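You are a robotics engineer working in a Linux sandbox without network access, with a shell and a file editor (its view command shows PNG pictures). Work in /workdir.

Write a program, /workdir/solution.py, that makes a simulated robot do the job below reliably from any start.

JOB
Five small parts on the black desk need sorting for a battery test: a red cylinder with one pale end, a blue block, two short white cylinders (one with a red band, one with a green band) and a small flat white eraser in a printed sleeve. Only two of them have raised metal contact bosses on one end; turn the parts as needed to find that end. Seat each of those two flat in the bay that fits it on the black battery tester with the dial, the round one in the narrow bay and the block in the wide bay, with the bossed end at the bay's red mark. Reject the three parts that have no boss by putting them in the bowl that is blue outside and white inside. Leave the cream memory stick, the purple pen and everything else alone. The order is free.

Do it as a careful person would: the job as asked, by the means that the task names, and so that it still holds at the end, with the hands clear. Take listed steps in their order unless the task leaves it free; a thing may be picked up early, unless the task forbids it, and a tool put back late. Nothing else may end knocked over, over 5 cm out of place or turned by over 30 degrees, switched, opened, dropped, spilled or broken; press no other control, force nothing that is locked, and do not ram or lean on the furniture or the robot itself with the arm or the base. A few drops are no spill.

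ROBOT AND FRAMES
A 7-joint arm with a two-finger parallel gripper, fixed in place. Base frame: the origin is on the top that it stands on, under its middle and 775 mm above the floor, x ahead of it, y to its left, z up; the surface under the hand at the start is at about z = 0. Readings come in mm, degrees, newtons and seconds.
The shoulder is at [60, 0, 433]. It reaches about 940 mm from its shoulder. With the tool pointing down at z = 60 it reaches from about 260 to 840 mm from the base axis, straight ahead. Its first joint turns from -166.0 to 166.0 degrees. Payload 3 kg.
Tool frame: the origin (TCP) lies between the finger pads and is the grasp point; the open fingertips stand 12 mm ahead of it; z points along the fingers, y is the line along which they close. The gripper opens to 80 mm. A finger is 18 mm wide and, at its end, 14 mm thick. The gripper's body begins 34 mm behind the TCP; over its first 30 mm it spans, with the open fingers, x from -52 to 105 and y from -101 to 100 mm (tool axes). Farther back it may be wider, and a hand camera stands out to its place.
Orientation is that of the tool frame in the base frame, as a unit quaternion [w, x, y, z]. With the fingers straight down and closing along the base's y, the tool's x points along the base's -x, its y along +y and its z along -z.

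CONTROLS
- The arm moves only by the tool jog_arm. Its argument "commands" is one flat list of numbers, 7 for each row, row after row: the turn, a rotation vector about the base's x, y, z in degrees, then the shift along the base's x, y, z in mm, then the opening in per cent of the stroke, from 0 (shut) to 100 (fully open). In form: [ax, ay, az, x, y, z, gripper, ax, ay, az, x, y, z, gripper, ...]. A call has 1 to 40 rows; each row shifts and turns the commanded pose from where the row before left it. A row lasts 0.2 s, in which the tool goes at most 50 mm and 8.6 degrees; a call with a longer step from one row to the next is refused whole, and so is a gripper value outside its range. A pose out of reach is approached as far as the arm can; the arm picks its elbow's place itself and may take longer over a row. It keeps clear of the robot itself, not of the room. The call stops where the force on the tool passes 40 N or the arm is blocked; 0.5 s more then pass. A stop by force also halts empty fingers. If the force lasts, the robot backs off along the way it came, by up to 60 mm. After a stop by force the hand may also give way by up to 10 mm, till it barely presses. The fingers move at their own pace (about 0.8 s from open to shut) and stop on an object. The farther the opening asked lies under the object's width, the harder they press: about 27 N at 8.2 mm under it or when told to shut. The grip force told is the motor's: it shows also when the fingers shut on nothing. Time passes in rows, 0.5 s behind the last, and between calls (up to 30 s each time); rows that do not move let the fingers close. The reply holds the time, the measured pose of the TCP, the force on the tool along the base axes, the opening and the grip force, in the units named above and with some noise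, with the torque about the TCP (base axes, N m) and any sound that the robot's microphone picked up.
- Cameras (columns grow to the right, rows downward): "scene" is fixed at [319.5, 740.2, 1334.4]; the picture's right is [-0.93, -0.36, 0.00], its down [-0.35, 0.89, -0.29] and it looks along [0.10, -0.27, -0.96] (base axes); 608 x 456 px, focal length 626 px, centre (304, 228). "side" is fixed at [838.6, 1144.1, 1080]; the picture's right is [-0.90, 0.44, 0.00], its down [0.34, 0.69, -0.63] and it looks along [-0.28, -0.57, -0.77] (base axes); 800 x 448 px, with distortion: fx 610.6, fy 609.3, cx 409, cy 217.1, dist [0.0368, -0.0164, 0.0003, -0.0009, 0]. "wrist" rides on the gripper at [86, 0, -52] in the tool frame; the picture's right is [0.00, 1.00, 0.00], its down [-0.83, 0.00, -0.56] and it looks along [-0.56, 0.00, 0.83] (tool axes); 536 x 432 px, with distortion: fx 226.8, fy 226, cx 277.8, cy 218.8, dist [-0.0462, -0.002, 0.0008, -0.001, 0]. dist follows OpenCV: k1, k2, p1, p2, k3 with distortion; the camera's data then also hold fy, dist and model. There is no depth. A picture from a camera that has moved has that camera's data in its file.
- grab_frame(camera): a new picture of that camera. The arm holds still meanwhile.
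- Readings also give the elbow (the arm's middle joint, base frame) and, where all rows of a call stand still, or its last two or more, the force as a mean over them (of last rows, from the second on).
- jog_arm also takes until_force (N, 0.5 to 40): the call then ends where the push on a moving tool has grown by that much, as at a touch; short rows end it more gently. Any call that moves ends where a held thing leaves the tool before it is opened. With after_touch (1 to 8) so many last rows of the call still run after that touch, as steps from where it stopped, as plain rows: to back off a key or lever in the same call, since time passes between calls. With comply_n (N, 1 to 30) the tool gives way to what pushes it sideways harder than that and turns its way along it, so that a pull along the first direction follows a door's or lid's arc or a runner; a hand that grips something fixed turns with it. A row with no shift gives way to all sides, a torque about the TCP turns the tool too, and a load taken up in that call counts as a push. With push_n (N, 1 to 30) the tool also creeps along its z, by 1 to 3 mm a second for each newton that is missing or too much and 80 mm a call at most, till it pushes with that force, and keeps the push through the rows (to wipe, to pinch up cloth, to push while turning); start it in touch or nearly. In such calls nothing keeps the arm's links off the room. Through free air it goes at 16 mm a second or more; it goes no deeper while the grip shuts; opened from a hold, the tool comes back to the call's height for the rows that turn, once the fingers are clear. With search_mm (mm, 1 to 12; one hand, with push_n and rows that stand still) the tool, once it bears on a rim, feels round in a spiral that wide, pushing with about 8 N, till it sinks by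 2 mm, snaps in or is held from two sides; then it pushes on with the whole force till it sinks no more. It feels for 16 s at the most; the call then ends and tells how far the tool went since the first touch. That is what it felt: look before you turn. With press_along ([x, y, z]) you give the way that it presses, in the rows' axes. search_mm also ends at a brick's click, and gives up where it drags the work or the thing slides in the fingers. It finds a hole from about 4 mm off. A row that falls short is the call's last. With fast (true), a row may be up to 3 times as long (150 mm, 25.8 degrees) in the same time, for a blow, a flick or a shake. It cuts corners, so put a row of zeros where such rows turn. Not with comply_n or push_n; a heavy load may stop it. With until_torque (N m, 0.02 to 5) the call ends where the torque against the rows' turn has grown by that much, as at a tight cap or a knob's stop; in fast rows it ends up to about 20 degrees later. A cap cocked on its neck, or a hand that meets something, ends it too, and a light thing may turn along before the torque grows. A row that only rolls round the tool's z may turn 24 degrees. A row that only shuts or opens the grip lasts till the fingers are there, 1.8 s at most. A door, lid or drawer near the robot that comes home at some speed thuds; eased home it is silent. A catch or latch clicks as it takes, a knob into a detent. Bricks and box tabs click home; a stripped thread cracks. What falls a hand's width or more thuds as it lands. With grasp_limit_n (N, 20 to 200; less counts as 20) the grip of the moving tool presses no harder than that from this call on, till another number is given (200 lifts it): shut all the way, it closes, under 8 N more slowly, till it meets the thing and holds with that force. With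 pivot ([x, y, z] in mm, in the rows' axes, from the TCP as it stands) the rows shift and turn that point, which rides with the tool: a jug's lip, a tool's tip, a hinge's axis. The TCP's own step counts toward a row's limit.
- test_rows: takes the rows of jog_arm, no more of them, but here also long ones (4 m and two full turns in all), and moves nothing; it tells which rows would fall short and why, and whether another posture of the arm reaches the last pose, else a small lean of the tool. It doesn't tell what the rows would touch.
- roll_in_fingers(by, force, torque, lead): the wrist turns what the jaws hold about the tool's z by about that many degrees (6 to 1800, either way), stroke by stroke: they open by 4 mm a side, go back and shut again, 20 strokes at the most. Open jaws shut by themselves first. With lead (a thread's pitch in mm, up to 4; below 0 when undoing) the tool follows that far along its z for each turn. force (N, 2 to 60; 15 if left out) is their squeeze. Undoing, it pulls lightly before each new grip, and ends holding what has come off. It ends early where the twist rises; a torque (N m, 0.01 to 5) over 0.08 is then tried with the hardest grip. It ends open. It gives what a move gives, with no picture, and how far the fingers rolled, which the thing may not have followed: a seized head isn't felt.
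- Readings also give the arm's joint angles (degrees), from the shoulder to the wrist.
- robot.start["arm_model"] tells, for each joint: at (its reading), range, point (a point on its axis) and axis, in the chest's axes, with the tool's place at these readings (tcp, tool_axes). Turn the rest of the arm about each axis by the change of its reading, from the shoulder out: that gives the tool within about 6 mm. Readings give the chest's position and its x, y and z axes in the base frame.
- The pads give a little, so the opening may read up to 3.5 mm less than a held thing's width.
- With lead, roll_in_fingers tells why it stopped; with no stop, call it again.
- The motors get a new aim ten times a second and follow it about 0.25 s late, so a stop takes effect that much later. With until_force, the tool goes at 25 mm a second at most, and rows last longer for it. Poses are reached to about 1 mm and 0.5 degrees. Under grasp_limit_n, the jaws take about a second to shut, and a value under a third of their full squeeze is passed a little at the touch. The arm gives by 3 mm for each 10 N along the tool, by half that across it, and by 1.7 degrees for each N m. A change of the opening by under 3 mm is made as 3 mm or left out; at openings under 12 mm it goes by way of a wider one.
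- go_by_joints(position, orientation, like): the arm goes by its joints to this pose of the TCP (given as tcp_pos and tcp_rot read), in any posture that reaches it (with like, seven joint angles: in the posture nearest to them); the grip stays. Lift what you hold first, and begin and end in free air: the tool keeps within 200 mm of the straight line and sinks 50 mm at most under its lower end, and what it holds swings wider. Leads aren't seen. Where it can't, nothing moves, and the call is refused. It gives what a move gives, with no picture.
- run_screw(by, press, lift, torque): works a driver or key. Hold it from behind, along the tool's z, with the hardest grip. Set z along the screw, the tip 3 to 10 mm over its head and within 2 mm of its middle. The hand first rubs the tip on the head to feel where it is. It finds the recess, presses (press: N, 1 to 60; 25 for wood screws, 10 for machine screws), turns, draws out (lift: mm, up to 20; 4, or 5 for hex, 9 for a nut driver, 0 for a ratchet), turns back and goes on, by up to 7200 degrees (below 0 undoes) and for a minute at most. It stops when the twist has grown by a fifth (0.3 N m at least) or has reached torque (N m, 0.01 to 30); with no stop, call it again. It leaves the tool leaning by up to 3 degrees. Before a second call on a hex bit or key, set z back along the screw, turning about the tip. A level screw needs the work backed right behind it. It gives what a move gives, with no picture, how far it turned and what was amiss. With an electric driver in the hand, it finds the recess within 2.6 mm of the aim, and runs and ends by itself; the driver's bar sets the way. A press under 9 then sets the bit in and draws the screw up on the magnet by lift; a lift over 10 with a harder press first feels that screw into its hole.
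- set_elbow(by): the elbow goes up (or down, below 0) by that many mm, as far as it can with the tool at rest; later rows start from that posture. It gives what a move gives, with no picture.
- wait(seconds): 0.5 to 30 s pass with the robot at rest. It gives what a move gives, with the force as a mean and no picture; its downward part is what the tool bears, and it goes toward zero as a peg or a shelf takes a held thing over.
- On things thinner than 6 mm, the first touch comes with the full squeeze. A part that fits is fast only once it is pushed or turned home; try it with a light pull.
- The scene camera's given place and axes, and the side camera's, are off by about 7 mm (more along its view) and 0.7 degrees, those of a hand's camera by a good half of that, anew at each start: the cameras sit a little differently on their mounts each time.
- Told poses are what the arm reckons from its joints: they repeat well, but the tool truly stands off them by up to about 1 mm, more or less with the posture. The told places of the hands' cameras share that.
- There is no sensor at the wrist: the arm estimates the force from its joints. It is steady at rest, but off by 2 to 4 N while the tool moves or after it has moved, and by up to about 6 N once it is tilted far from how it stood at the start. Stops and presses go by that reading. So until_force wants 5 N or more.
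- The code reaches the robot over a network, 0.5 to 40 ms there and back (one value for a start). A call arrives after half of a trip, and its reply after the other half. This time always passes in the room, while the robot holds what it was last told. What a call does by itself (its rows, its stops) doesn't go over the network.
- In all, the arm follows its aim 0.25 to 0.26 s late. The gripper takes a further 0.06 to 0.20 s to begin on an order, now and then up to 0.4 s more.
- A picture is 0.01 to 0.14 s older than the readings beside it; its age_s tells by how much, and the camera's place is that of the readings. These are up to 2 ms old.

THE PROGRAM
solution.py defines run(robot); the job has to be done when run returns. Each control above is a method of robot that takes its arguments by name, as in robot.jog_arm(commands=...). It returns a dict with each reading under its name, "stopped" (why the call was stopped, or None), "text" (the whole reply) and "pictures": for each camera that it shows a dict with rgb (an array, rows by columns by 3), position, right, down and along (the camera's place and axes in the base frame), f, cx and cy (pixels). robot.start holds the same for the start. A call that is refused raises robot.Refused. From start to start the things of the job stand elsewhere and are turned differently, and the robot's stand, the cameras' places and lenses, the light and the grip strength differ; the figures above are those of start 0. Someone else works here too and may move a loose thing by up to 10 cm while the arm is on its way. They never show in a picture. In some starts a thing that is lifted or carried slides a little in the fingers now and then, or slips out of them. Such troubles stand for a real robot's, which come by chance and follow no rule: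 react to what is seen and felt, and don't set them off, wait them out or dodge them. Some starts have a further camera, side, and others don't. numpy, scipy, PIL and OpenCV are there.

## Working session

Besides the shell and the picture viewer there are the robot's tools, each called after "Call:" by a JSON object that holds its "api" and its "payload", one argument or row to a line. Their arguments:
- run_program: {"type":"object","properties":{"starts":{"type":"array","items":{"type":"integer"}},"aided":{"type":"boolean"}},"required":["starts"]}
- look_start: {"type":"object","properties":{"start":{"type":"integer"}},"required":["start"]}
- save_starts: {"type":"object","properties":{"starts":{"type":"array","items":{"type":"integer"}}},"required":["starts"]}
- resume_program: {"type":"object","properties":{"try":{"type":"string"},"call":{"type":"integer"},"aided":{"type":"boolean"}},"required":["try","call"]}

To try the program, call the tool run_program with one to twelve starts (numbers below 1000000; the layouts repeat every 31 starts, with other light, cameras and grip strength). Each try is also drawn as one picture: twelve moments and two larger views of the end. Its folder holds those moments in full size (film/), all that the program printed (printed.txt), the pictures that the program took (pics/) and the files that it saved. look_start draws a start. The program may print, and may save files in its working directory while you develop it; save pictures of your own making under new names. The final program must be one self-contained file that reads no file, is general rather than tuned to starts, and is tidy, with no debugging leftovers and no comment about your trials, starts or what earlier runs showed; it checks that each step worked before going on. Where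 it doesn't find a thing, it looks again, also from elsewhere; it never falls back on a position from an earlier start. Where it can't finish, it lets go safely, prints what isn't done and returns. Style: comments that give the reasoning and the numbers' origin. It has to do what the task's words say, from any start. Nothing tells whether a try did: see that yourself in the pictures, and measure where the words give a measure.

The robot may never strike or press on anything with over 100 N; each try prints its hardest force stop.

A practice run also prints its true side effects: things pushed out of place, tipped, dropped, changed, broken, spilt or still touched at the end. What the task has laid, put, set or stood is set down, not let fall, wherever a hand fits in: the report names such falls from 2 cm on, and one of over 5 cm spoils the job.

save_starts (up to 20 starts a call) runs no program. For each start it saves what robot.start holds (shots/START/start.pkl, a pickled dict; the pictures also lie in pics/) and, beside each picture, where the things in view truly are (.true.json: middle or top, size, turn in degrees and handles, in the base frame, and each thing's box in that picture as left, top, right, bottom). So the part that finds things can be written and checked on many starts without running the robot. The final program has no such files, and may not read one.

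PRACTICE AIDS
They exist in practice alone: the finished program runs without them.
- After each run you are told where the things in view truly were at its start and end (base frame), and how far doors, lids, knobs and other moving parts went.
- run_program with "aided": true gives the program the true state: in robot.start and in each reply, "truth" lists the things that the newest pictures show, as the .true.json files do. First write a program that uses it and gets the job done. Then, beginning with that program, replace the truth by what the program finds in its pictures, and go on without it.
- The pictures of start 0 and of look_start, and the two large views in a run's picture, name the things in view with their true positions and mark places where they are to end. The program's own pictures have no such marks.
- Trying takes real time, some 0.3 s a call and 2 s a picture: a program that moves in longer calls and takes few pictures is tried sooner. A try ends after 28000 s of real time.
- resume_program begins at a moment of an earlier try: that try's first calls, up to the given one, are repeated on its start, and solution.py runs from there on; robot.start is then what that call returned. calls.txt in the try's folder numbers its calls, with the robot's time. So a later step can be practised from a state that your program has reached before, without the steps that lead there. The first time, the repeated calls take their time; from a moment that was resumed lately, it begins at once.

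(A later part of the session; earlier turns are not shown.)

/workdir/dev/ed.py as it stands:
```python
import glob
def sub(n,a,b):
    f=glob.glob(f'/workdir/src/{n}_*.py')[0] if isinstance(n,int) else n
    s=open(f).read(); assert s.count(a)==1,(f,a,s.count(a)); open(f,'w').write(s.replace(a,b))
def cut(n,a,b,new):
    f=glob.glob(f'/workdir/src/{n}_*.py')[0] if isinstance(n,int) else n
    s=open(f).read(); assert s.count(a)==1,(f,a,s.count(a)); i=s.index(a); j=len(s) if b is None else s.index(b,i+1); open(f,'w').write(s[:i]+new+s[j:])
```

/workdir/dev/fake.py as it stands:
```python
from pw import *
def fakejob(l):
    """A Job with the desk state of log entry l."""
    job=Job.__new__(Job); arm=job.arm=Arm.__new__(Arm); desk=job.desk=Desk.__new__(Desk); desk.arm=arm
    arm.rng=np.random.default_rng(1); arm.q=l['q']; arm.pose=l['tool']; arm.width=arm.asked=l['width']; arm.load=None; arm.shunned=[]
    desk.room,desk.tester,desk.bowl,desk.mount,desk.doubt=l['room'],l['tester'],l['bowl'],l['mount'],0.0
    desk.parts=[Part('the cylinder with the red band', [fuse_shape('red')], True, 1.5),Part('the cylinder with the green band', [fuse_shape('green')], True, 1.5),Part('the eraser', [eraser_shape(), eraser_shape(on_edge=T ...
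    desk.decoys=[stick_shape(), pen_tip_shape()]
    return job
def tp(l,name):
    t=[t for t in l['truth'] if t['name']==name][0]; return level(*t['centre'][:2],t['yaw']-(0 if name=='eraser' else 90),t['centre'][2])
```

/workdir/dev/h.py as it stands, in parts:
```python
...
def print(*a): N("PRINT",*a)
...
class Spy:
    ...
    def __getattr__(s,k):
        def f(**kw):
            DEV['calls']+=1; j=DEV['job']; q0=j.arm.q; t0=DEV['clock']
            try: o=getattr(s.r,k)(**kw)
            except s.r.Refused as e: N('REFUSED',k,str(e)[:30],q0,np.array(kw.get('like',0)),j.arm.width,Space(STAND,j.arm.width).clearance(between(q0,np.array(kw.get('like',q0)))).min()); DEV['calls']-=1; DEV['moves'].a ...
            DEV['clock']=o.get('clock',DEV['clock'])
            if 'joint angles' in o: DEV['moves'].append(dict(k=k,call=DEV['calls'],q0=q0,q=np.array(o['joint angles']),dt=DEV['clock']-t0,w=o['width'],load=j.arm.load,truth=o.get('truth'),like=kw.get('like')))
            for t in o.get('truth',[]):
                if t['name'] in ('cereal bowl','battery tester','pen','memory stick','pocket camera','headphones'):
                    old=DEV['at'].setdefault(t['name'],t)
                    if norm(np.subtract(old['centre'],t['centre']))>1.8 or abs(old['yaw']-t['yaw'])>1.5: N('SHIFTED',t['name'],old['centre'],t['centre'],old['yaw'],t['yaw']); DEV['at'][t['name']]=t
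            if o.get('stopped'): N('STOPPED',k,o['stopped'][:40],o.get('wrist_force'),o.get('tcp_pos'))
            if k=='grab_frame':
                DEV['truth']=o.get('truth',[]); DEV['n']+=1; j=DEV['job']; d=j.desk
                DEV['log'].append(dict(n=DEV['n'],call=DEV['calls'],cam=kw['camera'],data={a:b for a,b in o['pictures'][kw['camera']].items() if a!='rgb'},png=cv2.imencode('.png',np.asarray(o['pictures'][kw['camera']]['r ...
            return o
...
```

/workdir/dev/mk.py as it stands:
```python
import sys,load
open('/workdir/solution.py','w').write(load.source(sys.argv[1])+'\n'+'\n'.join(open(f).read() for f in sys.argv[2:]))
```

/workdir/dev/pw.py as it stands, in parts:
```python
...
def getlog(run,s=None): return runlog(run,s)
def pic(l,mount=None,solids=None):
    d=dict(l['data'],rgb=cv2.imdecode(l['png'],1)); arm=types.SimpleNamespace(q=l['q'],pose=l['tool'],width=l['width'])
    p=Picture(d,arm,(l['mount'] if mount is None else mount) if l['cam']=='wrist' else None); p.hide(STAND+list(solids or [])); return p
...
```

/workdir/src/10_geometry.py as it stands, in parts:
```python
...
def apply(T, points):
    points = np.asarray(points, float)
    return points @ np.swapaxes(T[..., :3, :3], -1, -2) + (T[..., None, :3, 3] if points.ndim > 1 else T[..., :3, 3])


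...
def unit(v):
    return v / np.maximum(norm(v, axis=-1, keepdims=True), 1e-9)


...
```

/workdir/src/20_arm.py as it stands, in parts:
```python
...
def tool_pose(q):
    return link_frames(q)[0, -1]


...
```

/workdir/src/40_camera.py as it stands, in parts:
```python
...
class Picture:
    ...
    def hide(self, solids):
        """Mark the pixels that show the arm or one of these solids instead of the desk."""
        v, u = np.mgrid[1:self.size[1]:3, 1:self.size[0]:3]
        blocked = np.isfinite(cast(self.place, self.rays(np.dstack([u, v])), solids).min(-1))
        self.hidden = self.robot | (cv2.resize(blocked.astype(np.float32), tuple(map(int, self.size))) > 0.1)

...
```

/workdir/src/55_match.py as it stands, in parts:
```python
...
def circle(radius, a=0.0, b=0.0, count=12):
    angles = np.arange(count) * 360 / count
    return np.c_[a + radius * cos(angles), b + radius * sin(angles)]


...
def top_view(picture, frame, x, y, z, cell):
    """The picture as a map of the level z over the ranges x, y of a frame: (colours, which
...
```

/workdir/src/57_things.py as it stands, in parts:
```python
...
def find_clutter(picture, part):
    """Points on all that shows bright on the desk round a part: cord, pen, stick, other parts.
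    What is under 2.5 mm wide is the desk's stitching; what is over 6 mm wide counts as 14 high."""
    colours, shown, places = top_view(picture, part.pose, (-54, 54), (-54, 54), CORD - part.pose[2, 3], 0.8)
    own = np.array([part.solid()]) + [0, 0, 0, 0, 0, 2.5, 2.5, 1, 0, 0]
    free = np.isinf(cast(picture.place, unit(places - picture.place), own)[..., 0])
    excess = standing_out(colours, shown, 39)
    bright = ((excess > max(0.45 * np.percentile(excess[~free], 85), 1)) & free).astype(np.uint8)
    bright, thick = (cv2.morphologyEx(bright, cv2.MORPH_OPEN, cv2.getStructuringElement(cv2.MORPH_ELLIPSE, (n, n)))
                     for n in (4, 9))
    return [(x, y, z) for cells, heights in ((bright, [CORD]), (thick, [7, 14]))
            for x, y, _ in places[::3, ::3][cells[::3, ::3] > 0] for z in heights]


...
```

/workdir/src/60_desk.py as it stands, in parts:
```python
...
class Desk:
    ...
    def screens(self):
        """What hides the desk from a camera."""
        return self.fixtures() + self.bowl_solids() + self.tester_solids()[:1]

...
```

```bash
cd /workdir/dev; cat > sm.sh <<'EOF'
#!/bin/bash
# short digest of the notes of a run
for d in /workdir/runs/$1_start*; do echo "## $(basename $d) $(grep -c REFUSED $d/notes.txt) refused"; grep -E "${2:-PRINT|SHIFTED|STOPPED|FAILED|Trace|Error|END|False}" $d/notes.txt | cut -c1-${3:-150} | sed 's/the cylinder with the //; s/array//; s/stopped in row//; s/: the force on the tool//; s/PRINT Trouble with//'; done
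EOF
./sm.sh 026
```

```text
## 026_start12 0 refused
[105|261s] STOPPED jog_arm  13 [0.0, -0.6, 0.0] [414.1, 443.5, 53.0]
[171|407s] END cpu 231
## 026_start18 0 refused
[145|294s] END cpu 137
## 026_start20 0 refused
[65|135s] measure_on_desk False  clutter 0
[170|370s] END cpu 181
## 026_start28 0 refused
[76|156s]  the eraser: it is not where it was.
[89|190s] STOPPED jog_arm  5  [0.5, -0.6, 0.9] [427.0, -9.6, 26.8]
[90|191s] STOPPED jog_arm  3  [0.9, -0.1, 2.1] [426.9, -8.1, 26.9]
[91|192s]  the eraser: the fingers came down on something.
[104|221s] SHIFTED memory stick [392.0, -42.0, 7.0] [392.0, -39.0, 7.0] -115.0 -115.0
[104|221s] STOPPED jog_arm  6  [0.3, 0.0, 2.0] [428.2, -7.3, 26.4]
[105|222s] STOPPED jog_arm  3  [0.0, -0.4, 1.2] [428.3, -6.8, 26.4]
[106|223s]  the eraser: the fingers came down on something.
[183|395s] STOPPED jog_arm  6  [0.6, -0.8, 0.3] [427.4, -13.1, 27.4]
[184|396s] SHIFTED memory stick [392.0, -39.0, 7.0] [390.0, -38.0, 7.0] -115.0 -115.0
[184|396s] STOPPED jog_arm  3  [0.1, -1.6, 0.5] [427.2, -12.6, 27.4]
[185|398s]  the eraser: the fingers came down on something.
[212|470s] STOPPED jog_arm  13 [0.5, -0.1, -0.9] [416.2, 445.0, 52.7]
[229|502s] END cpu 243
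## 026_start29 2 refused
[34|70s] SHIFTED cereal bowl [610.0, 20.0, 34.0] [610.0, 20.0, 34.0] 180.0 -180.0
[58|108s] SHIFTED cereal bowl [610.0, 20.0, 34.0] [610.0, 20.0, 34.0] -180.0 180.0
[146|284s] END cpu 121
```

```bash
cd /workdir/dev; grep -E "measure_on_desk|drift|pick|=====|eraser:" ../runs/026_start28/notes.txt | sed -n '9,40p' | grep -v "cylinder:\|block:" | cut -c1-130; grep "pick" ../runs/026_start12/notes.txt | sed -n 3p; cat > t10.py <<'EOF'
from fake import *
import sys
run,s=sys.argv[1],int(sys.argv[2]); G=getlog(run,s); L={l['n']:l for l in G['log']}; ims=[]
for a in sys.argv[3:]:
    n,call=map(int,a.split(':')); l=L[n]; job=fakejob(l); desk=job.desk
    part=desk.parts[2]; part.pose=tp(l,'eraser'); p=pic(l); p.hide(desk.screens()); part.clutter=find_clutter(p,part)
    colours,shown,places=top_view(p,part.pose,(-54,54),(-54,54),4-part.pose[2,3],.33)
    colours[~shown]*=[.5,.3,.5]; im=bgr(gam(colours,.8)).copy()
    px=lambda P:tuple(int(v) for v in (apply(inv(part.pose),P)[:2]+54)*3)
    for c in part.clutter: cv2.circle(im,px(c),1,(0,0,255) if c[2]>5 else (255,0,0),-1)
    m=[m for m in G['moves'] if m.get('call')==call][0]; T=tool_pose(m['q']); print('slant',np.degrees(np.arccos(unit(p.place-part.pose[:3,3])[2])).round(),(inv(part.pose)@T)[:3,2])
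    for side in (-1,1):
        P=apply(T,[(x,side*(m['w']/2+y),12) for x,y in ((-9,0),(9,0),(9,14),(-9,14))]); print(P[:,2])
        cv2.polylines(im,[np.array([px(q) for q in P])],True,(0,255,0),1)
    ims.append(im[::-1])
cv2.imwrite('o.png',np.hstack(ims))
EOF
```

```text
[42|92s] drift #13 moved 0.2 unseen 0 err [-0.3  0.2  0. ] 0deg tilt 90
[47|98s] pick x [-6.4  6.2 -1.6  0.   6.8] gap 25 width 7.7
[59|115s] ===== the eraser
[63|122s] scan #16 eraser:1.91@-16,280,3
[63|122s] measure_on_desk True err [ 0.  -0.8 -0.5] -0deg tilt 0 clutter 402
[76|156s] PRINT Trouble with the eraser: it is not where it was.
[76|156s] ===== the eraser
[81|169s] scan #18 eraser:1.90@-16,281,3
[81|169s] measure_on_desk True err [ 0.6 -0.7 -0.5] 0deg tilt 0 clutter 382
[86|187s] drift #19 moved 0.0 unseen 2 err [ 0.6 -0.7 -0.5] 0deg tilt 0
[91|192s] PRINT Trouble with the eraser: the fingers came down on something.
[91|192s] ===== the eraser
[96|200s] scan #20 eraser:1.90@-16,281,3 eraser:1.64@29,280,3
[96|200s] measure_on_desk True err [ 0.9 -0.2 -0.5] -0deg tilt 0 clutter 402
[101|218s] drift #21 moved 0.0 unseen 3 err [ 0.9 -0.2 -0.5] -0deg tilt 0
[106|223s] PRINT Trouble with the eraser: the fingers came down on something.
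[106|223s] ===== the red cylinder
[115|240s] measure_on_desk True err [-0.3 -0.2  0. ] 1deg tilt 90 clutter 0
[119|255s] drift #23 moved 0.8 unseen 0 err [-0.2 -1.   0. ] 1deg tilt 90
[124|260s] pick x [-25.3  -3. ] gap 25 width 12.5
[138|281s] ===== the blue block
[140|284s] measure_on_desk True err [ 0.1 -0.5 -0.5] -0deg tilt 90 clutter 0
[143|308s] drift #28 moved 0.5 unseen 0 err [ 0.1 -1.1 -0.5] 0deg tilt 90
[148|314s] pick x [-2.6  0.1] gap 24 width 25.0
[164|346s] ===== the eraser
[167|354s] scan #32 eraser:1.90@-17,280,3
[167|354s] measure_on_desk True err [-0.7 -0.8 -0.5] 0deg tilt 0 clutter 435
[180|392s] drift #33 moved 0.0 unseen 4 err [-0.7 -0.8 -0.5] 0deg tilt 0
[185|398s] PRINT Trouble with the eraser: the fingers came down on something.
[185|398s] ===== the eraser
[189|405s] scan #34 eraser:1.91@-16,281,3 eraser:1.91@-16,281,3 eraser:1.91@-16,281,3
[189|405s] measure_on_desk True err [ 0.  -0.5 -0.5] -0deg tilt 0 clutter 412
[92|232s] pick x [172.2  53.7   1.7   0.9   5. ] gap 4 width 12.2
```

```bash
cd /workdir/dev; python3 t10.py 026 28 18:90 20:105 32:184; grep -A3 "scan #34" ../runs/026_start28/notes.txt | tail -1
```

```text
slant 9.0 [-0.49 -0.27 -0.83]
[20.47 10.47  9.56 19.55]
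[22.67 12.67 13.59 23.59]
slant 8.0 [-0.48 -0.29 -0.83]
[19.9   9.93  8.82 18.78]
[22.58 12.61 13.72 23.69]
slant 24.0 [-0.44 -0.33 -0.83]
[20.9  11.02 10.16 20.04]
[23.35 13.47 14.33 24.21]
[194|426s] drift #35 moved 0.0 unseen 5 err [ 0.  -0.5 -0.5] -0deg tilt 0
```

View /workdir/dev/o.png

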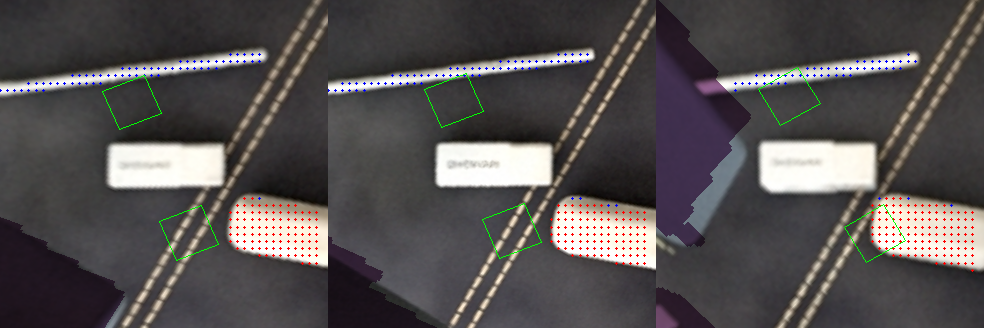

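```bash
cd /workdir/dev; cat > e1.py <<'EOF'
from ed import *
sub(57,'''                     for n in (4, 9))
''','''                     for n in (4, 9))
    thick = cv2.dilate(thick, cv2.getStructuringElement(cv2.MORPH_ELLIPSE, (9, 9)))     # its dim corners reach 3 mm further
''')
EOF
python3 e1.py; python3 t5.py 026:28:18 023:12:24;  python3 mk.py 99 h.py
```

```text
28 443 (array([ 15.91, -33.74,  -5.58,  -0.31,   4.46]), 5, -35, array([-6.11])) 11
28 443 (array([ 15.59, -33.66,  -5.67,  -0.33,   4.97]), 5, -35, array([-8.02])) 12
28 443 (array([ 15.45, -33.41,  -5.88,  -0.19,   5.71]), 5, -36, array([-9.26])) 12
12 652 (array([175.46,  53.17,  -0.26,   1.  ,   6.87]), 4, -23, array([-0.])) 12
12 652 (array([171.94,  51.95,   0.65,   0.65,   5.66]), 4, -24, array([-0.])) 12
12 652 (array([170.15,  54.15,   4.47,   0.92,   6.74]), 4, -24, array([-0.])) 12
```

Call:
{"api": "run_program", "payload": {
  "starts": [66,67,69,71,72,77,78,79,83,90],
  "aided": true
}}

```text
start 66: the program ran to its end; ended at 436 s after 172 calls; force stops 0; side effects: none; picture: runs/027_start66/film.png
truly, at the start (base frame, mm): aa cell middle [314.0, 353.0, 7.0], turned 25.0 degrees; tester cell bay top [222.0, 231.0, 37.0], turned -135.0 degrees; nine volt battery middle [354.0, 252.0, 9.0], turned 65.0 degrees; tester nine volt bay top [171.0, 180.0, 37.0], turned -135.0 degrees; cartridge fuse middle [382.0, 325.0, 5.0], turned -135.0 degrees; cereal bowl middle [417.0, 446.0, 34.0], turned -135.0 degrees; cartridge fuse middle [230.0, 340.0, 5.0], turned -115.0 degrees; eraser middle [583.0, 72.0, 4.0], turned 28.0 degrees; computer power button middle [390.0, 6.0, 239.0], slid to -0.0 (shut 0.0, open 3.0); sticky note middle [428.0, 62.0, 69.0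], turned -135.0 degrees; sticky note middle [484.0, 118.0, 70.0], turned -135.0 degrees; battery tester button middle [215.0, 113.0, 38.0], slid to -0.0 (shut 0.0, open 3.0); right speaker middle [284.0, -202.0, 193.0], turned -155.0 degrees; camera record button middle [239.0, -31.0, 45.0], slid to -0.0 (shut 0.0, open 3.0); battery tester middle [212.0, 184.0, 23.0], turned -135.0 degrees; pocket camera middle [244.0, -18.0, 21.0], turned -129.0 degrees
truly, at the end (base frame, mm): aa cell middle [222.0, 229.0, 46.0], turned -135.0 degrees; tester cell bay top [222.0, 231.0, 37.0], turned -135.0 degrees; nine volt battery middle [172.0, 179.0, 48.0], turned -135.0 degrees; tester nine volt bay top [171.0, 180.0, 37.0], turned -135.0 degrees; cartridge fuse middle [411.0, 454.0, 13.0], turned 114.0 degrees; cereal bowl middle [418.0, 445.0, 34.0], turned -135.0 degrees; cartridge fuse middle [436.0, 428.0, 13.0], turned -41.0 degrees; eraser middle [419.0, 445.0, 18.0], turned -72.0 degrees; pen middle [441.0, 248.0, 5.0], turned -129.0 degrees; battery tester middle [212.0, 184.0, 23.0], turned -135.0 degrees; sticky note middle [484.0, 118.0, 70.0], turned -135.0 degrees; battery tester button middle [215.0, 113.0, 38.0], slid to -0.0 (shut 0.0, open 3.0); sticky note middle [552.0, 185.0, 62.0], turned -135.0 degrees; sticky note middle [428.0, 62.0, 69.0], turned -135.0 degrees; white charging cord middle [521.0, 247.0, 2.0]; middle desk drawer middle [463.0, 409.0, -89.0], slid to 0.0 (shut 0.0, open 312.0)
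truly, parts that move: computer power button slides from 0 (shut) to 3 (open) mm: -0 at the start, -0 to -0 on the way, -0 at the end; battery tester button slides from 0 (shut) to 3 (open) mm: -0 at the start, -0 to -0 on the way, -0 at the end; camera record button slides from 0 (shut) to 3 (open) mm: -0 at the start, -0 to -0 on the way, -0 at the end; battery tester needle turns from 0 (shut) to 76 (open) degrees: -0 at the start, -0 to -0 on the way, -0 at the end; middle desk drawer slides from 0 (shut) to 312 (open) mm: 0 at the start, 0 to 0 on the way, 0 at the end; piano a sharp one key slides from 0 (shut) to 9 (open) mm: -0 at the start, -0 to -0 on the way, -0 at the end; piano a one key slides from 0 (shut) to 9 (open) mm: -0 at the start, -0 to -0 on the way, -0 at the end; piano c sharp two key slides from 0 (shut) to 9 (open) mm: -0 at the start, -0 to -0 on the way, -0 at the end

start 67: the program ran to its end; ended at 354 s after 146 calls; force stops 0; side effects: none; picture: runs/027_start67/film.png
truly, at the start (base frame, mm): aa cell middle [314.0, 353.0, 7.0], turned 25.0 degrees; tester cell bay top [222.0, 231.0, 37.0], turned -135.0 degrees; nine volt battery middle [354.0, 251.0, 9.0], turned 65.0 degrees; tester nine volt bay top [171.0, 180.0, 37.0], turned -135.0 degrees; cartridge fuse middle [383.0, 325.0, 5.0], turned -135.0 degrees; cereal bowl middle [417.0, 445.0, 34.0], turned -135.0 degrees; cartridge fuse middle [230.0, 340.0, 5.0], turned -115.0 degrees; eraser middle [508.0, 18.0, 4.0], turned -66.0 degrees; battery tester middle [212.0, 184.0, 23.0], turned -135.0 degrees; piano a sharp one key middle [-16.0, 658.0, 18.0], slid to -0.0 (shut 0.0, open 9.0); piano a one key middle [-6.0, 690.0, 6.0], slid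 to -0.0 (shut 0.0, open 9.0); piano c sharp two key middle [-57.0, 651.0, 18.0], slid to -0.0 (shut 0.0, open 9.0); pen middle [441.0, 248.0, 5.0], turned -129.0 degrees; piano b one key middle [-33.0, 692.0, 6.0], slid to -0.0 (shut 0.0, open 9.0)
truly, at the end (base frame, mm): aa cell middle [222.0, 228.0, 46.0], turned -133.0 degrees; tester cell bay top [222.0, 231.0, 37.0], turned -135.0 degrees; nine volt battery middle [172.0, 180.0, 48.0], turned -136.0 degrees; tester nine volt bay top [171.0, 180.0, 37.0], turned -135.0 degrees; cartridge fuse middle [420.0, 444.0, 13.0], turned -70.0 degrees; cereal bowl middle [417.0, 445.0, 34.0], turned -135.0 degrees; cartridge fuse middle [423.0, 430.0, 18.0], turned -158.0 degrees; eraser middle [419.0, 461.0, 15.0], turned 25.0 degrees; headphones middle [624.0, 497.0, 44.0], turned 177.0 degrees; pen middle [441.0, 248.0, 5.0], turned -129.0 degrees; middle desk drawer middle [463.0, 408.0, -89.0], slid to 0.0 (shut 0.0, open 312.0); white charging cord middle [521.0, 246.0, 2.0]; battery tester middle [212.0, 184.0, 23.0], turned -135.0 degrees; sticky note middle [552.0, 185.0, 62.0], turned -135.0 degrees
truly, parts that move: piano a sharp one key slides from 0 (shut) to 9 (open) mm: -0 at the start, -0 to -0 on the way, -0 at the end; piano a one key slides from 0 (shut) to 9 (open) mm: -0 at the start, -0 to -0 on the way, -0 at the end; piano c sharp two key slides from 0 (shut) to 9 (open) mm: -0 at the start, -0 to -0 on the way, -0 at the end; piano b one key slides from 0 (shut) to 9 (open) mm: -0 at the start, -0 to -0 on the way, -0 at the end; battery tester button slides from 0 (shut) to 3 (open) mm: -0 at the start, -0 to -0 on the way, -0 at the end; middle desk drawer slides from 0 (shut) to 312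 (open) mm: 0 at the start, 0 to 0 on the way, 0 at the end; computer power button slides from 0 (shut) to 3 (open) mm: -0 at the start, -0 to -0 on the way, -0 at the end; camera record button slides from 0 (shut) to 3 (open) mm: -0 at the start, -0 to -0 on the way, -0 at the end

start 69: the program ran to its end; ended at 493 s after 187 calls; force stops 0; side effects: none; picture: runs/027_start69/film.png
truly, at the start (base frame, mm): aa cell middle [314.0, 353.0, 7.0], turned 25.0 degrees; tester cell bay top [222.0, 231.0, 37.0], turned -135.0 degrees; nine volt battery middle [354.0, 252.0, 9.0], turned 65.0 degrees; tester nine volt bay top [171.0, 180.0, 37.0], turned -135.0 degrees; cartridge fuse middle [382.0, 325.0, 5.0], turned -135.0 degrees; cereal bowl middle [417.0, 446.0, 34.0], turned -135.0 degrees; cartridge fuse middle [230.0, 340.0, 5.0], turned -115.0 degrees; eraser middle [460.0, -54.0, 4.0], turned -171.0 degrees; computer power button middle [390.0, 6.0, 239.0], slid to -0.0 (shut 0.0, open 3.0); battery tester middle [212.0, 184.0, 23.0], turned -135.0 degrees; battery tester button middle [215.0, 113.0, 38.0], slid to -0.0 (shut 0.0, open 3.0); pen middle [441.0, 248.0, 5.0], turned -129.0 degrees; sticky note middle [484.0, 118.0, 70.0], turned -135.0 degrees; sticky note middle [428.0, 62.0, 69.0], turned -135.0 degrees; sticky note middle [552.0, 185.0, 62.0], turned -135.0 degrees; white charging cord middle [521.0, 247.0, 2.0]
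truly, at the end (base frame, mm): aa cell middle [221.0, 230.0, 46.0], turned -135.0 degrees; tester cell bay top [222.0, 231.0, 37.0], turned -135.0 degrees; nine volt battery middle [172.0, 179.0, 48.0], turned -133.0 degrees; tester nine volt bay top [171.0, 180.0, 37.0], turned -135.0 degrees; cartridge fuse middle [433.0, 449.0, 13.0], turned 157.0 degrees; cereal bowl middle [417.0, 446.0, 34.0], turned -135.0 degrees; cartridge fuse middle [405.0, 435.0, 13.0], turned 173.0 degrees; eraser middle [412.0, 440.0, 21.0], turned 14.0 degrees; pen middle [441.0, 248.0, 5.0], turned -129.0 degrees; headphones middle [624.0, 497.0, 44.0], turned 177.0 degrees; white charging cord middle [521.0, 247.0, 2.0]; middle desk drawer middle [463.0, 409.0, -89.0], slid to 0.0 (shut 0.0, open 312.0); sticky note middle [552.0, 185.0, 62.0], turned -135.0 degrees; battery tester middle [212.0, 184.0, 23.0], turned -135.0 degrees; sticky note middle [672.0, 306.0, 62.0], turned -135.0 degrees; sticky note middle [484.0, 118.0, 70.0], turned -135.0 degrees
truly, parts that move: computer power button slides from 0 (shut) to 3 (open) mm: -0 at the start, -0 to -0 on the way, -0 at the end; battery tester button slides from 0 (shut) to 3 (open) mm: -0 at the start, -0 to -0 on the way, -0 at the end; camera record button slides from 0 (shut) to 3 (open) mm: -0 at the start, -0 to -0 on the way, -0 at the end; battery tester needle turns from 0 (shut) to 76 (open) degrees: -0 at the start, -0 to -0 on the way, -0 at the end; interface line input button slides from 0 (shut) to 3 (open) mm: -0 at the start, -0 to -0 on the way, -0 at the end; interface mute button slides from 0 (shut) to 3 (open) mm: -0 at the start, -0 to -0 on the way, -0 at the end; middle desk drawer slides from 0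 (shut) to 312 (open) mm: 0 at the start, 0 to 0 on the way, 0 at the end; right desk drawer slides from 0 (shut) to 312 (open) mm: 0 at the start, 0 to 0 on the way, 0 at the end

start 71: the program ran to its end; ended at 353 s after 142 calls; force stops 0; side effects: none; picture: runs/027_start71/film.png
truly, at the start (base frame, mm): aa cell middle [314.0, 353.0, 7.0], turned 25.0 degrees; tester cell bay top [222.0, 231.0, 37.0], turned -135.0 degrees; nine volt battery middle [354.0, 252.0, 9.0], turned 65.0 degrees; tester nine volt bay top [171.0, 180.0, 37.0], turned -135.0 degrees; cartridge fuse middle [382.0, 325.0, 5.0], turned -135.0 degrees; cereal bowl middle [417.0, 446.0, 34.0], turned -135.0 degrees; cartridge fuse middle [230.0, 340.0, 5.0], turned -115.0 degrees; eraser middle [434.0, 144.0, 4.0], turned -75.0 degrees; computer power button middle [390.0, 6.0, 239.0], slid to -0.0 (shut 0.0, open 3.0); sticky note middle [428.0, 62.0, 69.0], turned -135.0 degrees; sticky note middle [484.0, 118.0, 70.0], turned -135.0 degrees; battery tester button middle [215.0, 113.0, 38.0], slid to -0.0 (shut 0.0, open 3.0); right speaker middle [284.0, -202.0, 193.0], turned -155.0 degrees; camera record button middle [239.0, -31.0, 45.0], slid to -0.0 (shut 0.0, open 3.0); battery tester middle [212.0, 184.0, 23.0], turned -135.0 degrees; pocket camera middle [244.0, -18.0, 21.0], turned -129.0 degrees
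truly, at the end (base frame, mm): aa cell middle [223.0, 229.0, 46.0], turned -135.0 degrees; tester cell bay top [222.0, 231.0, 37.0], turned -135.0 degrees; nine volt battery middle [172.0, 180.0, 48.0], turned -135.0 degrees; tester nine volt bay top [171.0, 180.0, 37.0], turned -135.0 degrees; cartridge fuse middle [420.0, 440.0, 13.0], turned -101.0 degrees; cereal bowl middle [417.0, 446.0, 34.0], turned -135.0 degrees; cartridge fuse middle [415.0, 428.0, 18.0], turned 145.0 degrees; eraser middle [406.0, 453.0, 18.0], turned -84.0 degrees; headphones middle [624.0, 497.0, 44.0], turned 177.0 degrees; pen middle [441.0, 248.0, 5.0], turned -129.0 degrees; middle desk drawer middle [463.0, 409.0, -89.0], slid to 0.0 (shut 0.0, open 312.0); white charging cord middle [521.0, 247.0, 2.0]; sticky note middle [672.0, 306.0, 62.0], turned -135.0 degrees; sticky note middle [552.0, 185.0, 62.0], turned -135.0 degrees; sticky note middle [745.0, 378.0, 62.0], turned -135.0 degrees
truly, parts that move: computer power button slides from 0 (shut) to 3 (open) mm: -0 at the start, -0 to -0 on the way, -0 at the end; battery tester button slides from 0 (shut) to 3 (open) mm: -0 at the start, -0 to -0 on the way, -0 at the end; camera record button slides from 0 (shut) to 3 (open) mm: -0 at the start, -0 to -0 on the way, -0 at the end; battery tester needle turns from 0 (shut) to 76 (open) degrees: -0 at the start, -0 to -0 on the way, -0 at the end; right desk drawer slides from 0 (shut) to 312 (open) mm: 0 at the start, 0 to 0 on the way, 0 at the end; middle desk drawer slides from 0 (shut) to 312 (open) mm: 0 at the start, 0 to 0 on the way, 0 at the end; piano a sharp one key slides from 0 (shut) to 9 (open) mm: -0 at the start, -0 to -0 on the way, -0 at the end; piano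 a one key slides from 0 (shut) to 9 (open) mm: -0 at the start, -0 to -0 on the way, -0 at the end

start 72: the program ran to its end; ended at 325 s after 136 calls; force stops 0; side effects: none; picture: runs/027_start72/film.png
truly, at the start (base frame, mm): aa cell middle [353.0, -314.0, 7.0], turned -65.0 degrees; tester cell bay top [231.0, -222.0, 37.0], turned 135.0 degrees; nine volt battery middle [251.0, -354.0, 9.0], turned -25.0 degrees; tester nine volt bay top [180.0, -171.0, 37.0], turned 135.0 degrees; cartridge fuse middle [325.0, -383.0, 5.0], turned 135.0 degrees; cereal bowl middle [445.0, -417.0, 34.0], turned 135.0 degrees; cartridge fuse middle [340.0, -230.0, 5.0], turned 155.0 degrees; eraser middle [129.0, -334.0, 4.0], turned -118.0 degrees
truly, at the end (base frame, mm): aa cell middle [233.0, -224.0, 46.0], turned 135.0 degrees; tester cell bay top [231.0, -222.0, 37.0], turned 135.0 degrees; nine volt battery middle [181.0, -172.0, 48.0], turned 135.0 degrees; tester nine volt bay top [180.0, -171.0, 37.0], turned 135.0 degrees; cartridge fuse middle [453.0, -431.0, 13.0], turned -34.0 degrees; cereal bowl middle [445.0, -417.0, 34.0], turned 135.0 degrees; cartridge fuse middle [437.0, -409.0, 13.0], turned 0.0 degrees; eraser middle [445.0, -417.0, 21.0], turned -51.0 degrees; pen middle [248.0, -441.0, 5.0], turned 141.0 degrees; headphones middle [497.0, -624.0, 44.0], turned 87.0 degrees; middle desk drawer middle [408.0, -463.0, -89.0], slid to 0.0 (shut 0.0, open 312.0); white charging cord middle [246.0, -521.0, 2.0]; battery tester middle [184.0, -212.0, 23.0], turned 135.0 degrees; sticky note middle [185.0, -552.0, 62.0], turned 135.0 degrees; sticky note middle [306.0, -672.0, 62.0], turned 135.0 degrees; sticky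 note middle [117.0, -484.0, 70.0], turned 135.0 degrees
truly, parts that move: computer power button slides from 0 (shut) to 3 (open) mm: -0 at the start, -0 to -0 on the way, -0 at the end; battery tester button slides from 0 (shut) to 3 (open) mm: -0 at the start, -0 to -0 on the way, -0 at the end; camera record button slides from 0 (shut) to 3 (open) mm: -0 at the start, -0 to -0 on the way, -0 at the end; battery tester needle turns from 0 (shut) to 76 (open) degrees: -0 at the start, -0 to -0 on the way, -0 at the end; right desk drawer slides from 0 (shut) to 312 (open) mm: 0 at the start, 0 to 0 on the way, 0 at the end; middle desk drawer slides from 0 (shut) to 312 (open) mm: 0 at the start, 0 to 0 on the way, 0 at the end; piano a sharp one key slides from 0 (shut) to 9 (open) mm: -0 at the start, -0 to -0 on the way, -0 at the end; piano a one key slides from 0 (shut) to 9 (open) mm: -0 at the start, -0 to -0 on the way, -0 at the end

start 77: the program ran to its end; ended at 322 s after 135 calls; force stops 0; side effects: none; picture: runs/027_start77/film.png
truly, at the start (base frame, mm): aa cell middle [353.0, -314.0, 7.0], turned -65.0 degrees; tester cell bay top [231.0, -222.0, 37.0], turned 135.0 degrees; nine volt battery middle [251.0, -354.0, 9.0], turned -25.0 degrees; tester nine volt bay top [180.0, -171.0, 37.0], turned 135.0 degrees; cartridge fuse middle [325.0, -383.0, 5.0], turned 135.0 degrees; cereal bowl middle [445.0, -417.0, 34.0], turned 135.0 degrees; cartridge fuse middle [340.0, -230.0, 5.0], turned 155.0 degrees; eraser middle [303.0, -255.0, 4.0], turned -30.0 degrees
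truly, at the end (base frame, mm): aa cell middle [231.0, -221.0, 46.0], turned 135.0 degrees; tester cell bay top [231.0, -222.0, 37.0], turned 135.0 degrees; nine volt battery middle [179.0, -171.0, 48.0], turned 135.0 degrees; tester nine volt bay top [180.0, -171.0, 37.0], turned 135.0 degrees; cartridge fuse middle [425.0, -425.0, 13.0], turned 12.0 degrees; cereal bowl middle [445.0, -417.0, 34.0], turned 135.0 degrees; cartridge fuse middle [463.0, -408.0, 13.0], turned 7.0 degrees; eraser middle [449.0, -417.0, 15.0], turned -91.0 degrees; headphones middle [497.0, -624.0, 44.0], turned 87.0 degrees; pen middle [248.0, -441.0, 5.0], turned 141.0 degrees; middle desk drawer middle [408.0, -463.0, -89.0], slid to 0.0 (shut 0.0, open 312.0); white charging cord middle [246.0, -521.0, 2.0]; sticky note middle [185.0, -552.0, 62.0], turned 135.0 degrees; sticky note middle [306.0, -672.0, 62.0], turned 135.0 degrees; battery tester middle [184.0, -212.0, 23.0], turned 135.0 degrees; sticky note middle [117.0, -484.0, 70.0], turned 135.0 degrees
truly, parts that move: computer power button slides from 0 (shut) to 3 (open) mm: -0 at the start, -0 to -0 on the way, -0 at the end; battery tester button slides from 0 (shut) to 3 (open) mm: -0 at the start, -0 to -0 on the way, -0 at the end; camera record button slides from 0 (shut) to 3 (open) mm: -0 at the start, -0 to -0 on the way, -0 at the end; battery tester needle turns from 0 (shut) to 76 (open) degrees: -0 at the start, -0 to -0 on the way, -0 at the end; right desk drawer slides from 0 (shut) to 312 (open) mm: 0 at the start, 0 to 0 on the way, 0 at the end; middle desk drawer slides from 0 (shut) to 312 (open) mm: 0 at the start, 0 to 0 on the way, 0 at the end; interface mute button slides from 0 (shut) to 3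 (open) mm: -0 at the start, -0 to -0 on the way, -0 at the end

start 78: the program ran to its end; ended at 329 s after 139 calls; force stops 0; side effects: none; picture: runs/027_start78/film.png
truly, at the start (base frame, mm): aa cell middle [353.0, -314.0, 7.0], turned -65.0 degrees; tester cell bay top [231.0, -222.0, 37.0], turned 135.0 degrees; nine volt battery middle [251.0, -354.0, 9.0], turned -25.0 degrees; tester nine volt bay top [180.0, -171.0, 37.0], turned 135.0 degrees; cartridge fuse middle [325.0, -383.0, 5.0], turned 135.0 degrees; cereal bowl middle [445.0, -417.0, 34.0], turned 135.0 degrees; cartridge fuse middle [340.0, -230.0, 5.0], turned 155.0 degrees; eraser middle [10.0, -318.0, 4.0], turned -173.0 degrees
truly, at the end (base frame, mm): aa cell middle [230.0, -223.0, 46.0], turned 136.0 degrees; tester cell bay top [231.0, -222.0, 37.0], turned 135.0 degrees; nine volt battery middle [181.0, -171.0, 48.0], turned 134.0 degrees; tester nine volt bay top [180.0, -171.0, 37.0], turned 135.0 degrees; cartridge fuse middle [452.0, -434.0, 13.0], turned -34.0 degrees; cereal bowl middle [445.0, -417.0, 34.0], turned 135.0 degrees; cartridge fuse middle [424.0, -405.0, 13.0], turned 150.0 degrees; eraser middle [431.0, -415.0, 15.0], turned -119.0 degrees; headphones middle [497.0, -624.0, 44.0], turned 87.0 degrees; pen middle [248.0, -441.0, 5.0], turned 141.0 degrees; middle desk drawer middle [408.0, -463.0, -89.0], slid to 0.0 (shut 0.0, open 312.0); white charging cord middle [246.0, -521.0, 2.0]; sticky note middle [306.0, -672.0, 62.0], turned 135.0 degrees; sticky note middle [185.0, -552.0, 62.0], turned 135.0 degrees
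truly, parts that move: computer power button slides from 0 (shut) to 3 (open) mm: -0 at the start, -0 to -0 on the way, -0 at the end; battery tester button slides from 0 (shut) to 3 (open) mm: -0 at the start, -0 to -0 on the way, -0 at the end; camera record button slides from 0 (shut) to 3 (open) mm: -0 at the start, -0 to -0 on the way, -0 at the end; right desk drawer slides from 0 (shut) to 312 (open) mm: 0 at the start, 0 to 0 on the way, 0 at the end; battery tester needle turns from 0 (shut) to 76 (open) degrees: -0 at the start, -0 to -0 on the way, -0 at the end; middle desk drawer slides from 0 (shut) to 312 (open) mm: 0 at the start, 0 to 0 on the way, 0 at the end; piano a sharp one key slides from 0 (shut) to 9 (open) mm: -0 at the start, -0 to -0 on the way, -0 at the end

start 79: the program ran to its end; ended at 339 s after 139 calls; force stops 0; side effects: none; picture: runs/027_start79/film.png
truly, at the start (base frame, mm): aa cell middle [353.0, -314.0, 7.0], turned -65.0 degrees; tester cell bay top [231.0, -222.0, 37.0], turned 135.0 degrees; nine volt battery middle [251.0, -354.0, 9.0], turned -25.0 degrees; tester nine volt bay top [180.0, -171.0, 37.0], turned 135.0 degrees; cartridge fuse middle [325.0, -383.0, 5.0], turned 135.0 degrees; cereal bowl middle [445.0, -417.0, 34.0], turned 135.0 degrees; cartridge fuse middle [340.0, -230.0, 5.0], turned 155.0 degrees; eraser middle [202.0, -511.0, 4.0], turned -96.0 degrees
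truly, at the end (base frame, mm): aa cell middle [231.0, -223.0, 46.0], turned 135.0 degrees; tester cell bay top [231.0, -222.0, 37.0], turned 135.0 degrees; nine volt battery middle [180.0, -172.0, 48.0], turned 135.0 degrees; tester nine volt bay top [180.0, -171.0, 37.0], turned 135.0 degrees; cartridge fuse middle [447.0, -421.0, 13.0], turned 172.0 degrees; cereal bowl middle [445.0, -417.0, 34.0], turned 135.0 degrees; cartridge fuse middle [430.0, -409.0, 18.0], turned 112.0 degrees; eraser middle [437.0, -416.0, 26.0], turned -74.0 degrees; headphones middle [497.0, -624.0, 44.0], turned 87.0 degrees; pen middle [248.0, -441.0, 5.0], turned 141.0 degrees; middle desk drawer middle [408.0, -463.0, -89.0], slid to 0.0 (shut 0.0, open 312.0); white charging cord middle [246.0, -521.0, 2.0]; sticky note middle [185.0, -552.0, 62.0], turned 135.0 degrees; sticky note middle [306.0, -672.0, 62.0], turned 135.0 degrees; battery tester middle [184.0, -212.0, 23.0], turned 135.0 degrees; sticky note middle [117.0, -484.0, 70.0], turned 135.0 degrees
truly, parts that move: computer power button slides from 0 (shut) to 3 (open) mm: -0 at the start, -0 to -0 on the way, -0 at the end; battery tester button slides from 0 (shut) to 3 (open) mm: -0 at the start, -0 to -0 on the way, -0 at the end; camera record button slides from 0 (shut) to 3 (open) mm: -0 at the start, -0 to -0 on the way, -0 at the end; right desk drawer slides from 0 (shut) to 312 (open) mm: 0 at the start, 0 to 0 on the way, 0 at the end; battery tester needle turns from 0 (shut) to 76 (open) degrees: -0 at the start, -0 to -0 on the way, -0 at the end; middle desk drawer slides from 0 (shut) to 312 (open) mm: 0 at the start, 0 to 0 on the way, 0 at the end; piano a sharp one key slides from 0 (shut) to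 9 (open) mm: -0 at the start, -0 to -0 on the way, -0 at the end

start 83: the program ran to its end; ended at 310 s after 132 calls; force stops 0; side effects: none; picture: runs/027_start83/film.png
truly, at the start (base frame, mm): aa cell middle [353.0, -314.0, 7.0], turned -65.0 degrees; tester cell bay top [231.0, -222.0, 37.0], turned 135.0 degrees; nine volt battery middle [251.0, -354.0, 9.0], turned -25.0 degrees; tester nine volt bay top [180.0, -171.0, 37.0], turned 135.0 degrees; cartridge fuse middle [325.0, -383.0, 5.0], turned 135.0 degrees; cereal bowl middle [445.0, -417.0, 34.0], turned 135.0 degrees; cartridge fuse middle [340.0, -230.0, 5.0], turned 155.0 degrees; eraser middle [361.0, -496.0, 4.0], turned -165.0 degrees
truly, at the end (base frame, mm): aa cell middle [230.0, -221.0, 46.0], turned 135.0 degrees; tester cell bay top [231.0, -222.0, 37.0], turned 135.0 degrees; nine volt battery middle [179.0, -172.0, 48.0], turned 136.0 degrees; tester nine volt bay top [180.0, -171.0, 37.0], turned 135.0 degrees; cartridge fuse middle [436.0, -417.0, 13.0], turned 136.0 degrees; cereal bowl middle [445.0, -417.0, 34.0], turned 135.0 degrees; cartridge fuse middle [469.0, -424.0, 13.0], turned -16.0 degrees; eraser middle [444.0, -423.0, 18.0], turned -101.0 degrees; headphones middle [497.0, -624.0, 44.0], turned 87.0 degrees; pen middle [248.0, -441.0, 5.0], turned 141.0 degrees; middle desk drawer middle [408.0, -463.0, -89.0], slid to 0.0 (shut 0.0, open 312.0); white charging cord middle [246.0, -521.0, 2.0]; sticky note middle [185.0, -552.0, 62.0], turned 135.0 degrees; sticky note middle [306.0, -672.0, 62.0], turned 135.0 degrees; battery tester middle [184.0, -212.0, 23.0], turned 135.0 degrees; sticky note middle [117.0, -484.0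, 70.0], turned 135.0 degrees
truly, parts that move: computer power button slides from 0 (shut) to 3 (open) mm: -0 at the start, -0 to -0 on the way, -0 at the end; battery tester button slides from 0 (shut) to 3 (open) mm: -0 at the start, -0 to -0 on the way, -0 at the end; camera record button slides from 0 (shut) to 3 (open) mm: -0 at the start, -0 to -0 on the way, -0 at the end; right desk drawer slides from 0 (shut) to 312 (open) mm: 0 at the start, 0 to 0 on the way, 0 at the end; battery tester needle turns from 0 (shut) to 76 (open) degrees: -0 at the start, -0 to -0 on the way, -0 at the end; middle desk drawer slides from 0 (shut) to 312 (open) mm: 0 at the start, 0 to 0 on the way, 0 at the end

start 90: the program ran to its end; ended at 500 s after 184 calls; force stops 0; side effects: none; picture: runs/027_start90/film.png
truly, at the start (base frame, mm): aa cell middle [314.0, 353.0, 7.0], turned 25.0 degrees; tester cell bay top [222.0, 231.0, 37.0], turned -135.0 degrees; nine volt battery middle [354.0, 252.0, 9.0], turned 65.0 degrees; tester nine volt bay top [171.0, 180.0, 37.0], turned -135.0 degrees; cartridge fuse middle [382.0, 325.0, 5.0], turned -135.0 degrees; cereal bowl middle [417.0, 446.0, 34.0], turned -135.0 degrees; cartridge fuse middle [230.0, 340.0, 5.0], turned -115.0 degrees; eraser middle [425.0, -2.0, 4.0], turned -104.0 degrees; computer power button middle [390.0, 6.0, 239.0], slid to -0.0 (shut 0.0, open 3.0); sticky note middle [484.0, 118.0, 70.0], turned -135.0 degrees; sticky note middle [428.0, 62.0, 69.0], turned -135.0 degrees; sticky note middle [552.0, 185.0, 62.0], turned -135.0 degrees; right speaker middle [284.0, -202.0, 193.0], turned -155.0 degrees; memory stick middle [392.0, -42.0, 7.0], turned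 -115.0 degrees; sketch middle [574.0, -203.0, 773.0], turned -135.0 degrees
truly, at the end (base frame, mm): aa cell middle [225.0, 231.0, 46.0], turned -134.0 degrees; tester cell bay top [222.0, 231.0, 37.0], turned -135.0 degrees; nine volt battery middle [172.0, 181.0, 48.0], turned -135.0 degrees; tester nine volt bay top [171.0, 180.0, 37.0], turned -135.0 degrees; cartridge fuse middle [419.0, 439.0, 13.0], turned -97.0 degrees; cereal bowl middle [417.0, 446.0, 34.0], turned -135.0 degrees; cartridge fuse middle [415.0, 451.0, 19.0], turned -164.0 degrees; eraser middle [399.0, 445.0, 21.0], turned -23.0 degrees; headphones middle [624.0, 497.0, 44.0], turned 177.0 degrees; pen middle [441.0, 248.0, 5.0], turned -129.0 degrees; middle desk drawer middle [463.0, 409.0, -89.0], slid to 0.0 (shut 0.0, open 312.0); white charging cord middle [521.0, 247.0, 2.0]; sticky note middle [672.0, 306.0, 62.0], turned -135.0 degrees; sticky note middle [552.0, 185.0, 62.0], turned -135.0 degrees; battery tester middle [212.0, 184.0, 23.0], turned -135.0 degrees
truly, parts that move: computer power button slides from 0 (shut) to 3 (open) mm: -0 at the start, -0 to -0 on the way, -0 at the end; battery tester button slides from 0 (shut) to 3 (open) mm: -0 at the start, -0 to -0 on the way, -0 at the end; camera record button slides from 0 (shut) to 3 (open) mm: -0 at the start, -0 to -0 on the way, -0 at the end; battery tester needle turns from 0 (shut) to 76 (open) degrees: -0 at the start, -0 to -0 on the way, -0 at the end; middle desk drawer slides from 0 (shut) to 312 (open) mm: 0 at the start, 0 to 0 on the way, 0 at the end; piano a sharp one key slides from 0 (shut) to 9 (open) mm: -0 at the start, -0 to -0 on the way, -0 at the end; interface mute button slides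 from 0 (shut) to 3 (open) mm: -0 at the start, -0 to -0 on the way, -0 at the end; interface line input button slides from 0 (shut) to 3 (open) mm: -0 at the start, -0 to -0 on the way, -0 at the end
```

```bash
cd /workdir/dev; sed -i "s/abs(old\['yaw'\]-t\['yaw'\])>1.5/abs(wrap(old['yaw']-t['yaw']))>1.5/" h.py; ./sm.sh 027
```

```text
## 027_start66 0 refused
[110|304s] STOPPED jog_arm  12 [-1.3, 0.9, 0.7] [419.2, 436.1, 44.9]
[172|436s] END cpu 258
## 027_start67 0 refused
[146|354s] END cpu 199
## 027_start69 0 refused
[77|218s]  the eraser: it is not where it was.
[87|250s] measure_on_desk False  clutter 33
[172|471s] STOPPED jog_arm  5  [0.0, 2.0, 0.7] [183.9, 172.3, 70.2]
[187|493s] END cpu 289
## 027_start71 0 refused
[142|352s] END cpu 213
## 027_start72 0 refused
[136|325s] END cpu 183
## 027_start77 0 refused
[135|322s] END cpu 181
## 027_start78 0 refused
[139|329s] END cpu 183
## 027_start79 1 refused
[123|318s] STOPPED jog_arm  5  [1.2, -0.1, 0.5] [179.3, -177.0, 68.2]
[124|319s] STOPPED jog_arm  1  [1.3, 0.5, 3.5] [179.6, -177.1, 68.1]
[138|339s] END cpu 192
## 027_start83 0 refused
[132|310s] END cpu 172
## 027_start90 0 refused
[92|288s]  the eraser: it is not where it was.
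[184|500s] END cpu 300
```

```bash
cd /workdir; ls; ls src dev; wc src/*; cat dev/mk.py
```

```text
dev
pics
runs
shots
solution.py
src
start0
dev:
ba.py
clean_022.py
common.py
devlib.py
e1.py
e2.py
e3.py
e4.py
e5.py
e6.py
ed.py
fake.py
h.py
kin0.py
load.py
mk.py
mont.py
o.png
o1.py
o12.png
o2.png
o2.py
o28.png
o3.py
o4.py
o5.py
o6.py
pv.py
pw.py
sm.sh
sph0.py
t1.py
t10.py
t2.py
t3.py
t4.py
t5.py
t6.py
t7.py
t8.py
t9.py
t_ba.py
t_ba2.py
t_bowl.py
t_feas.py
t_hand.py
t_marks.py
t_parts.py
t_room.py
t_room2.py
t_rows.py
t_tester.py
t_tune.py
tab.py
tab2.py
v1.py
v2.py
v3.py
v4.py
v5.py
v6.py
v7.py
world0.py
x1.py

src:
10_geometry.py
20_arm.py
30_plan.py
35_grasp.py
40_camera.py
45_motion.py
50_room.py
55_match.py
57_things.py
60_desk.py
80_job.py
    65    270   1977 src/10_geometry.py
   151   1370   8288 src/20_arm.py
   238   1563  11945 src/30_plan.py
   208   1802  11280 src/35_grasp.py
   119    833   6333 src/40_camera.py
   102    577   4969 src/45_motion.py
   115    880   6979 src/50_room.py
   214   1604  12310 src/55_match.py
   175   1296   9404 src/57_things.py
   325   2096  17816 src/60_desk.py
   244   1157  11385 src/80_job.py
  1956  13448 102686 total
import sys,load
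open('/workdir/solution.py','w').write(load.source(sys.argv[1])+'\n'+'\n'.join(open(f).read() for f in sys.argv[2:]))
```

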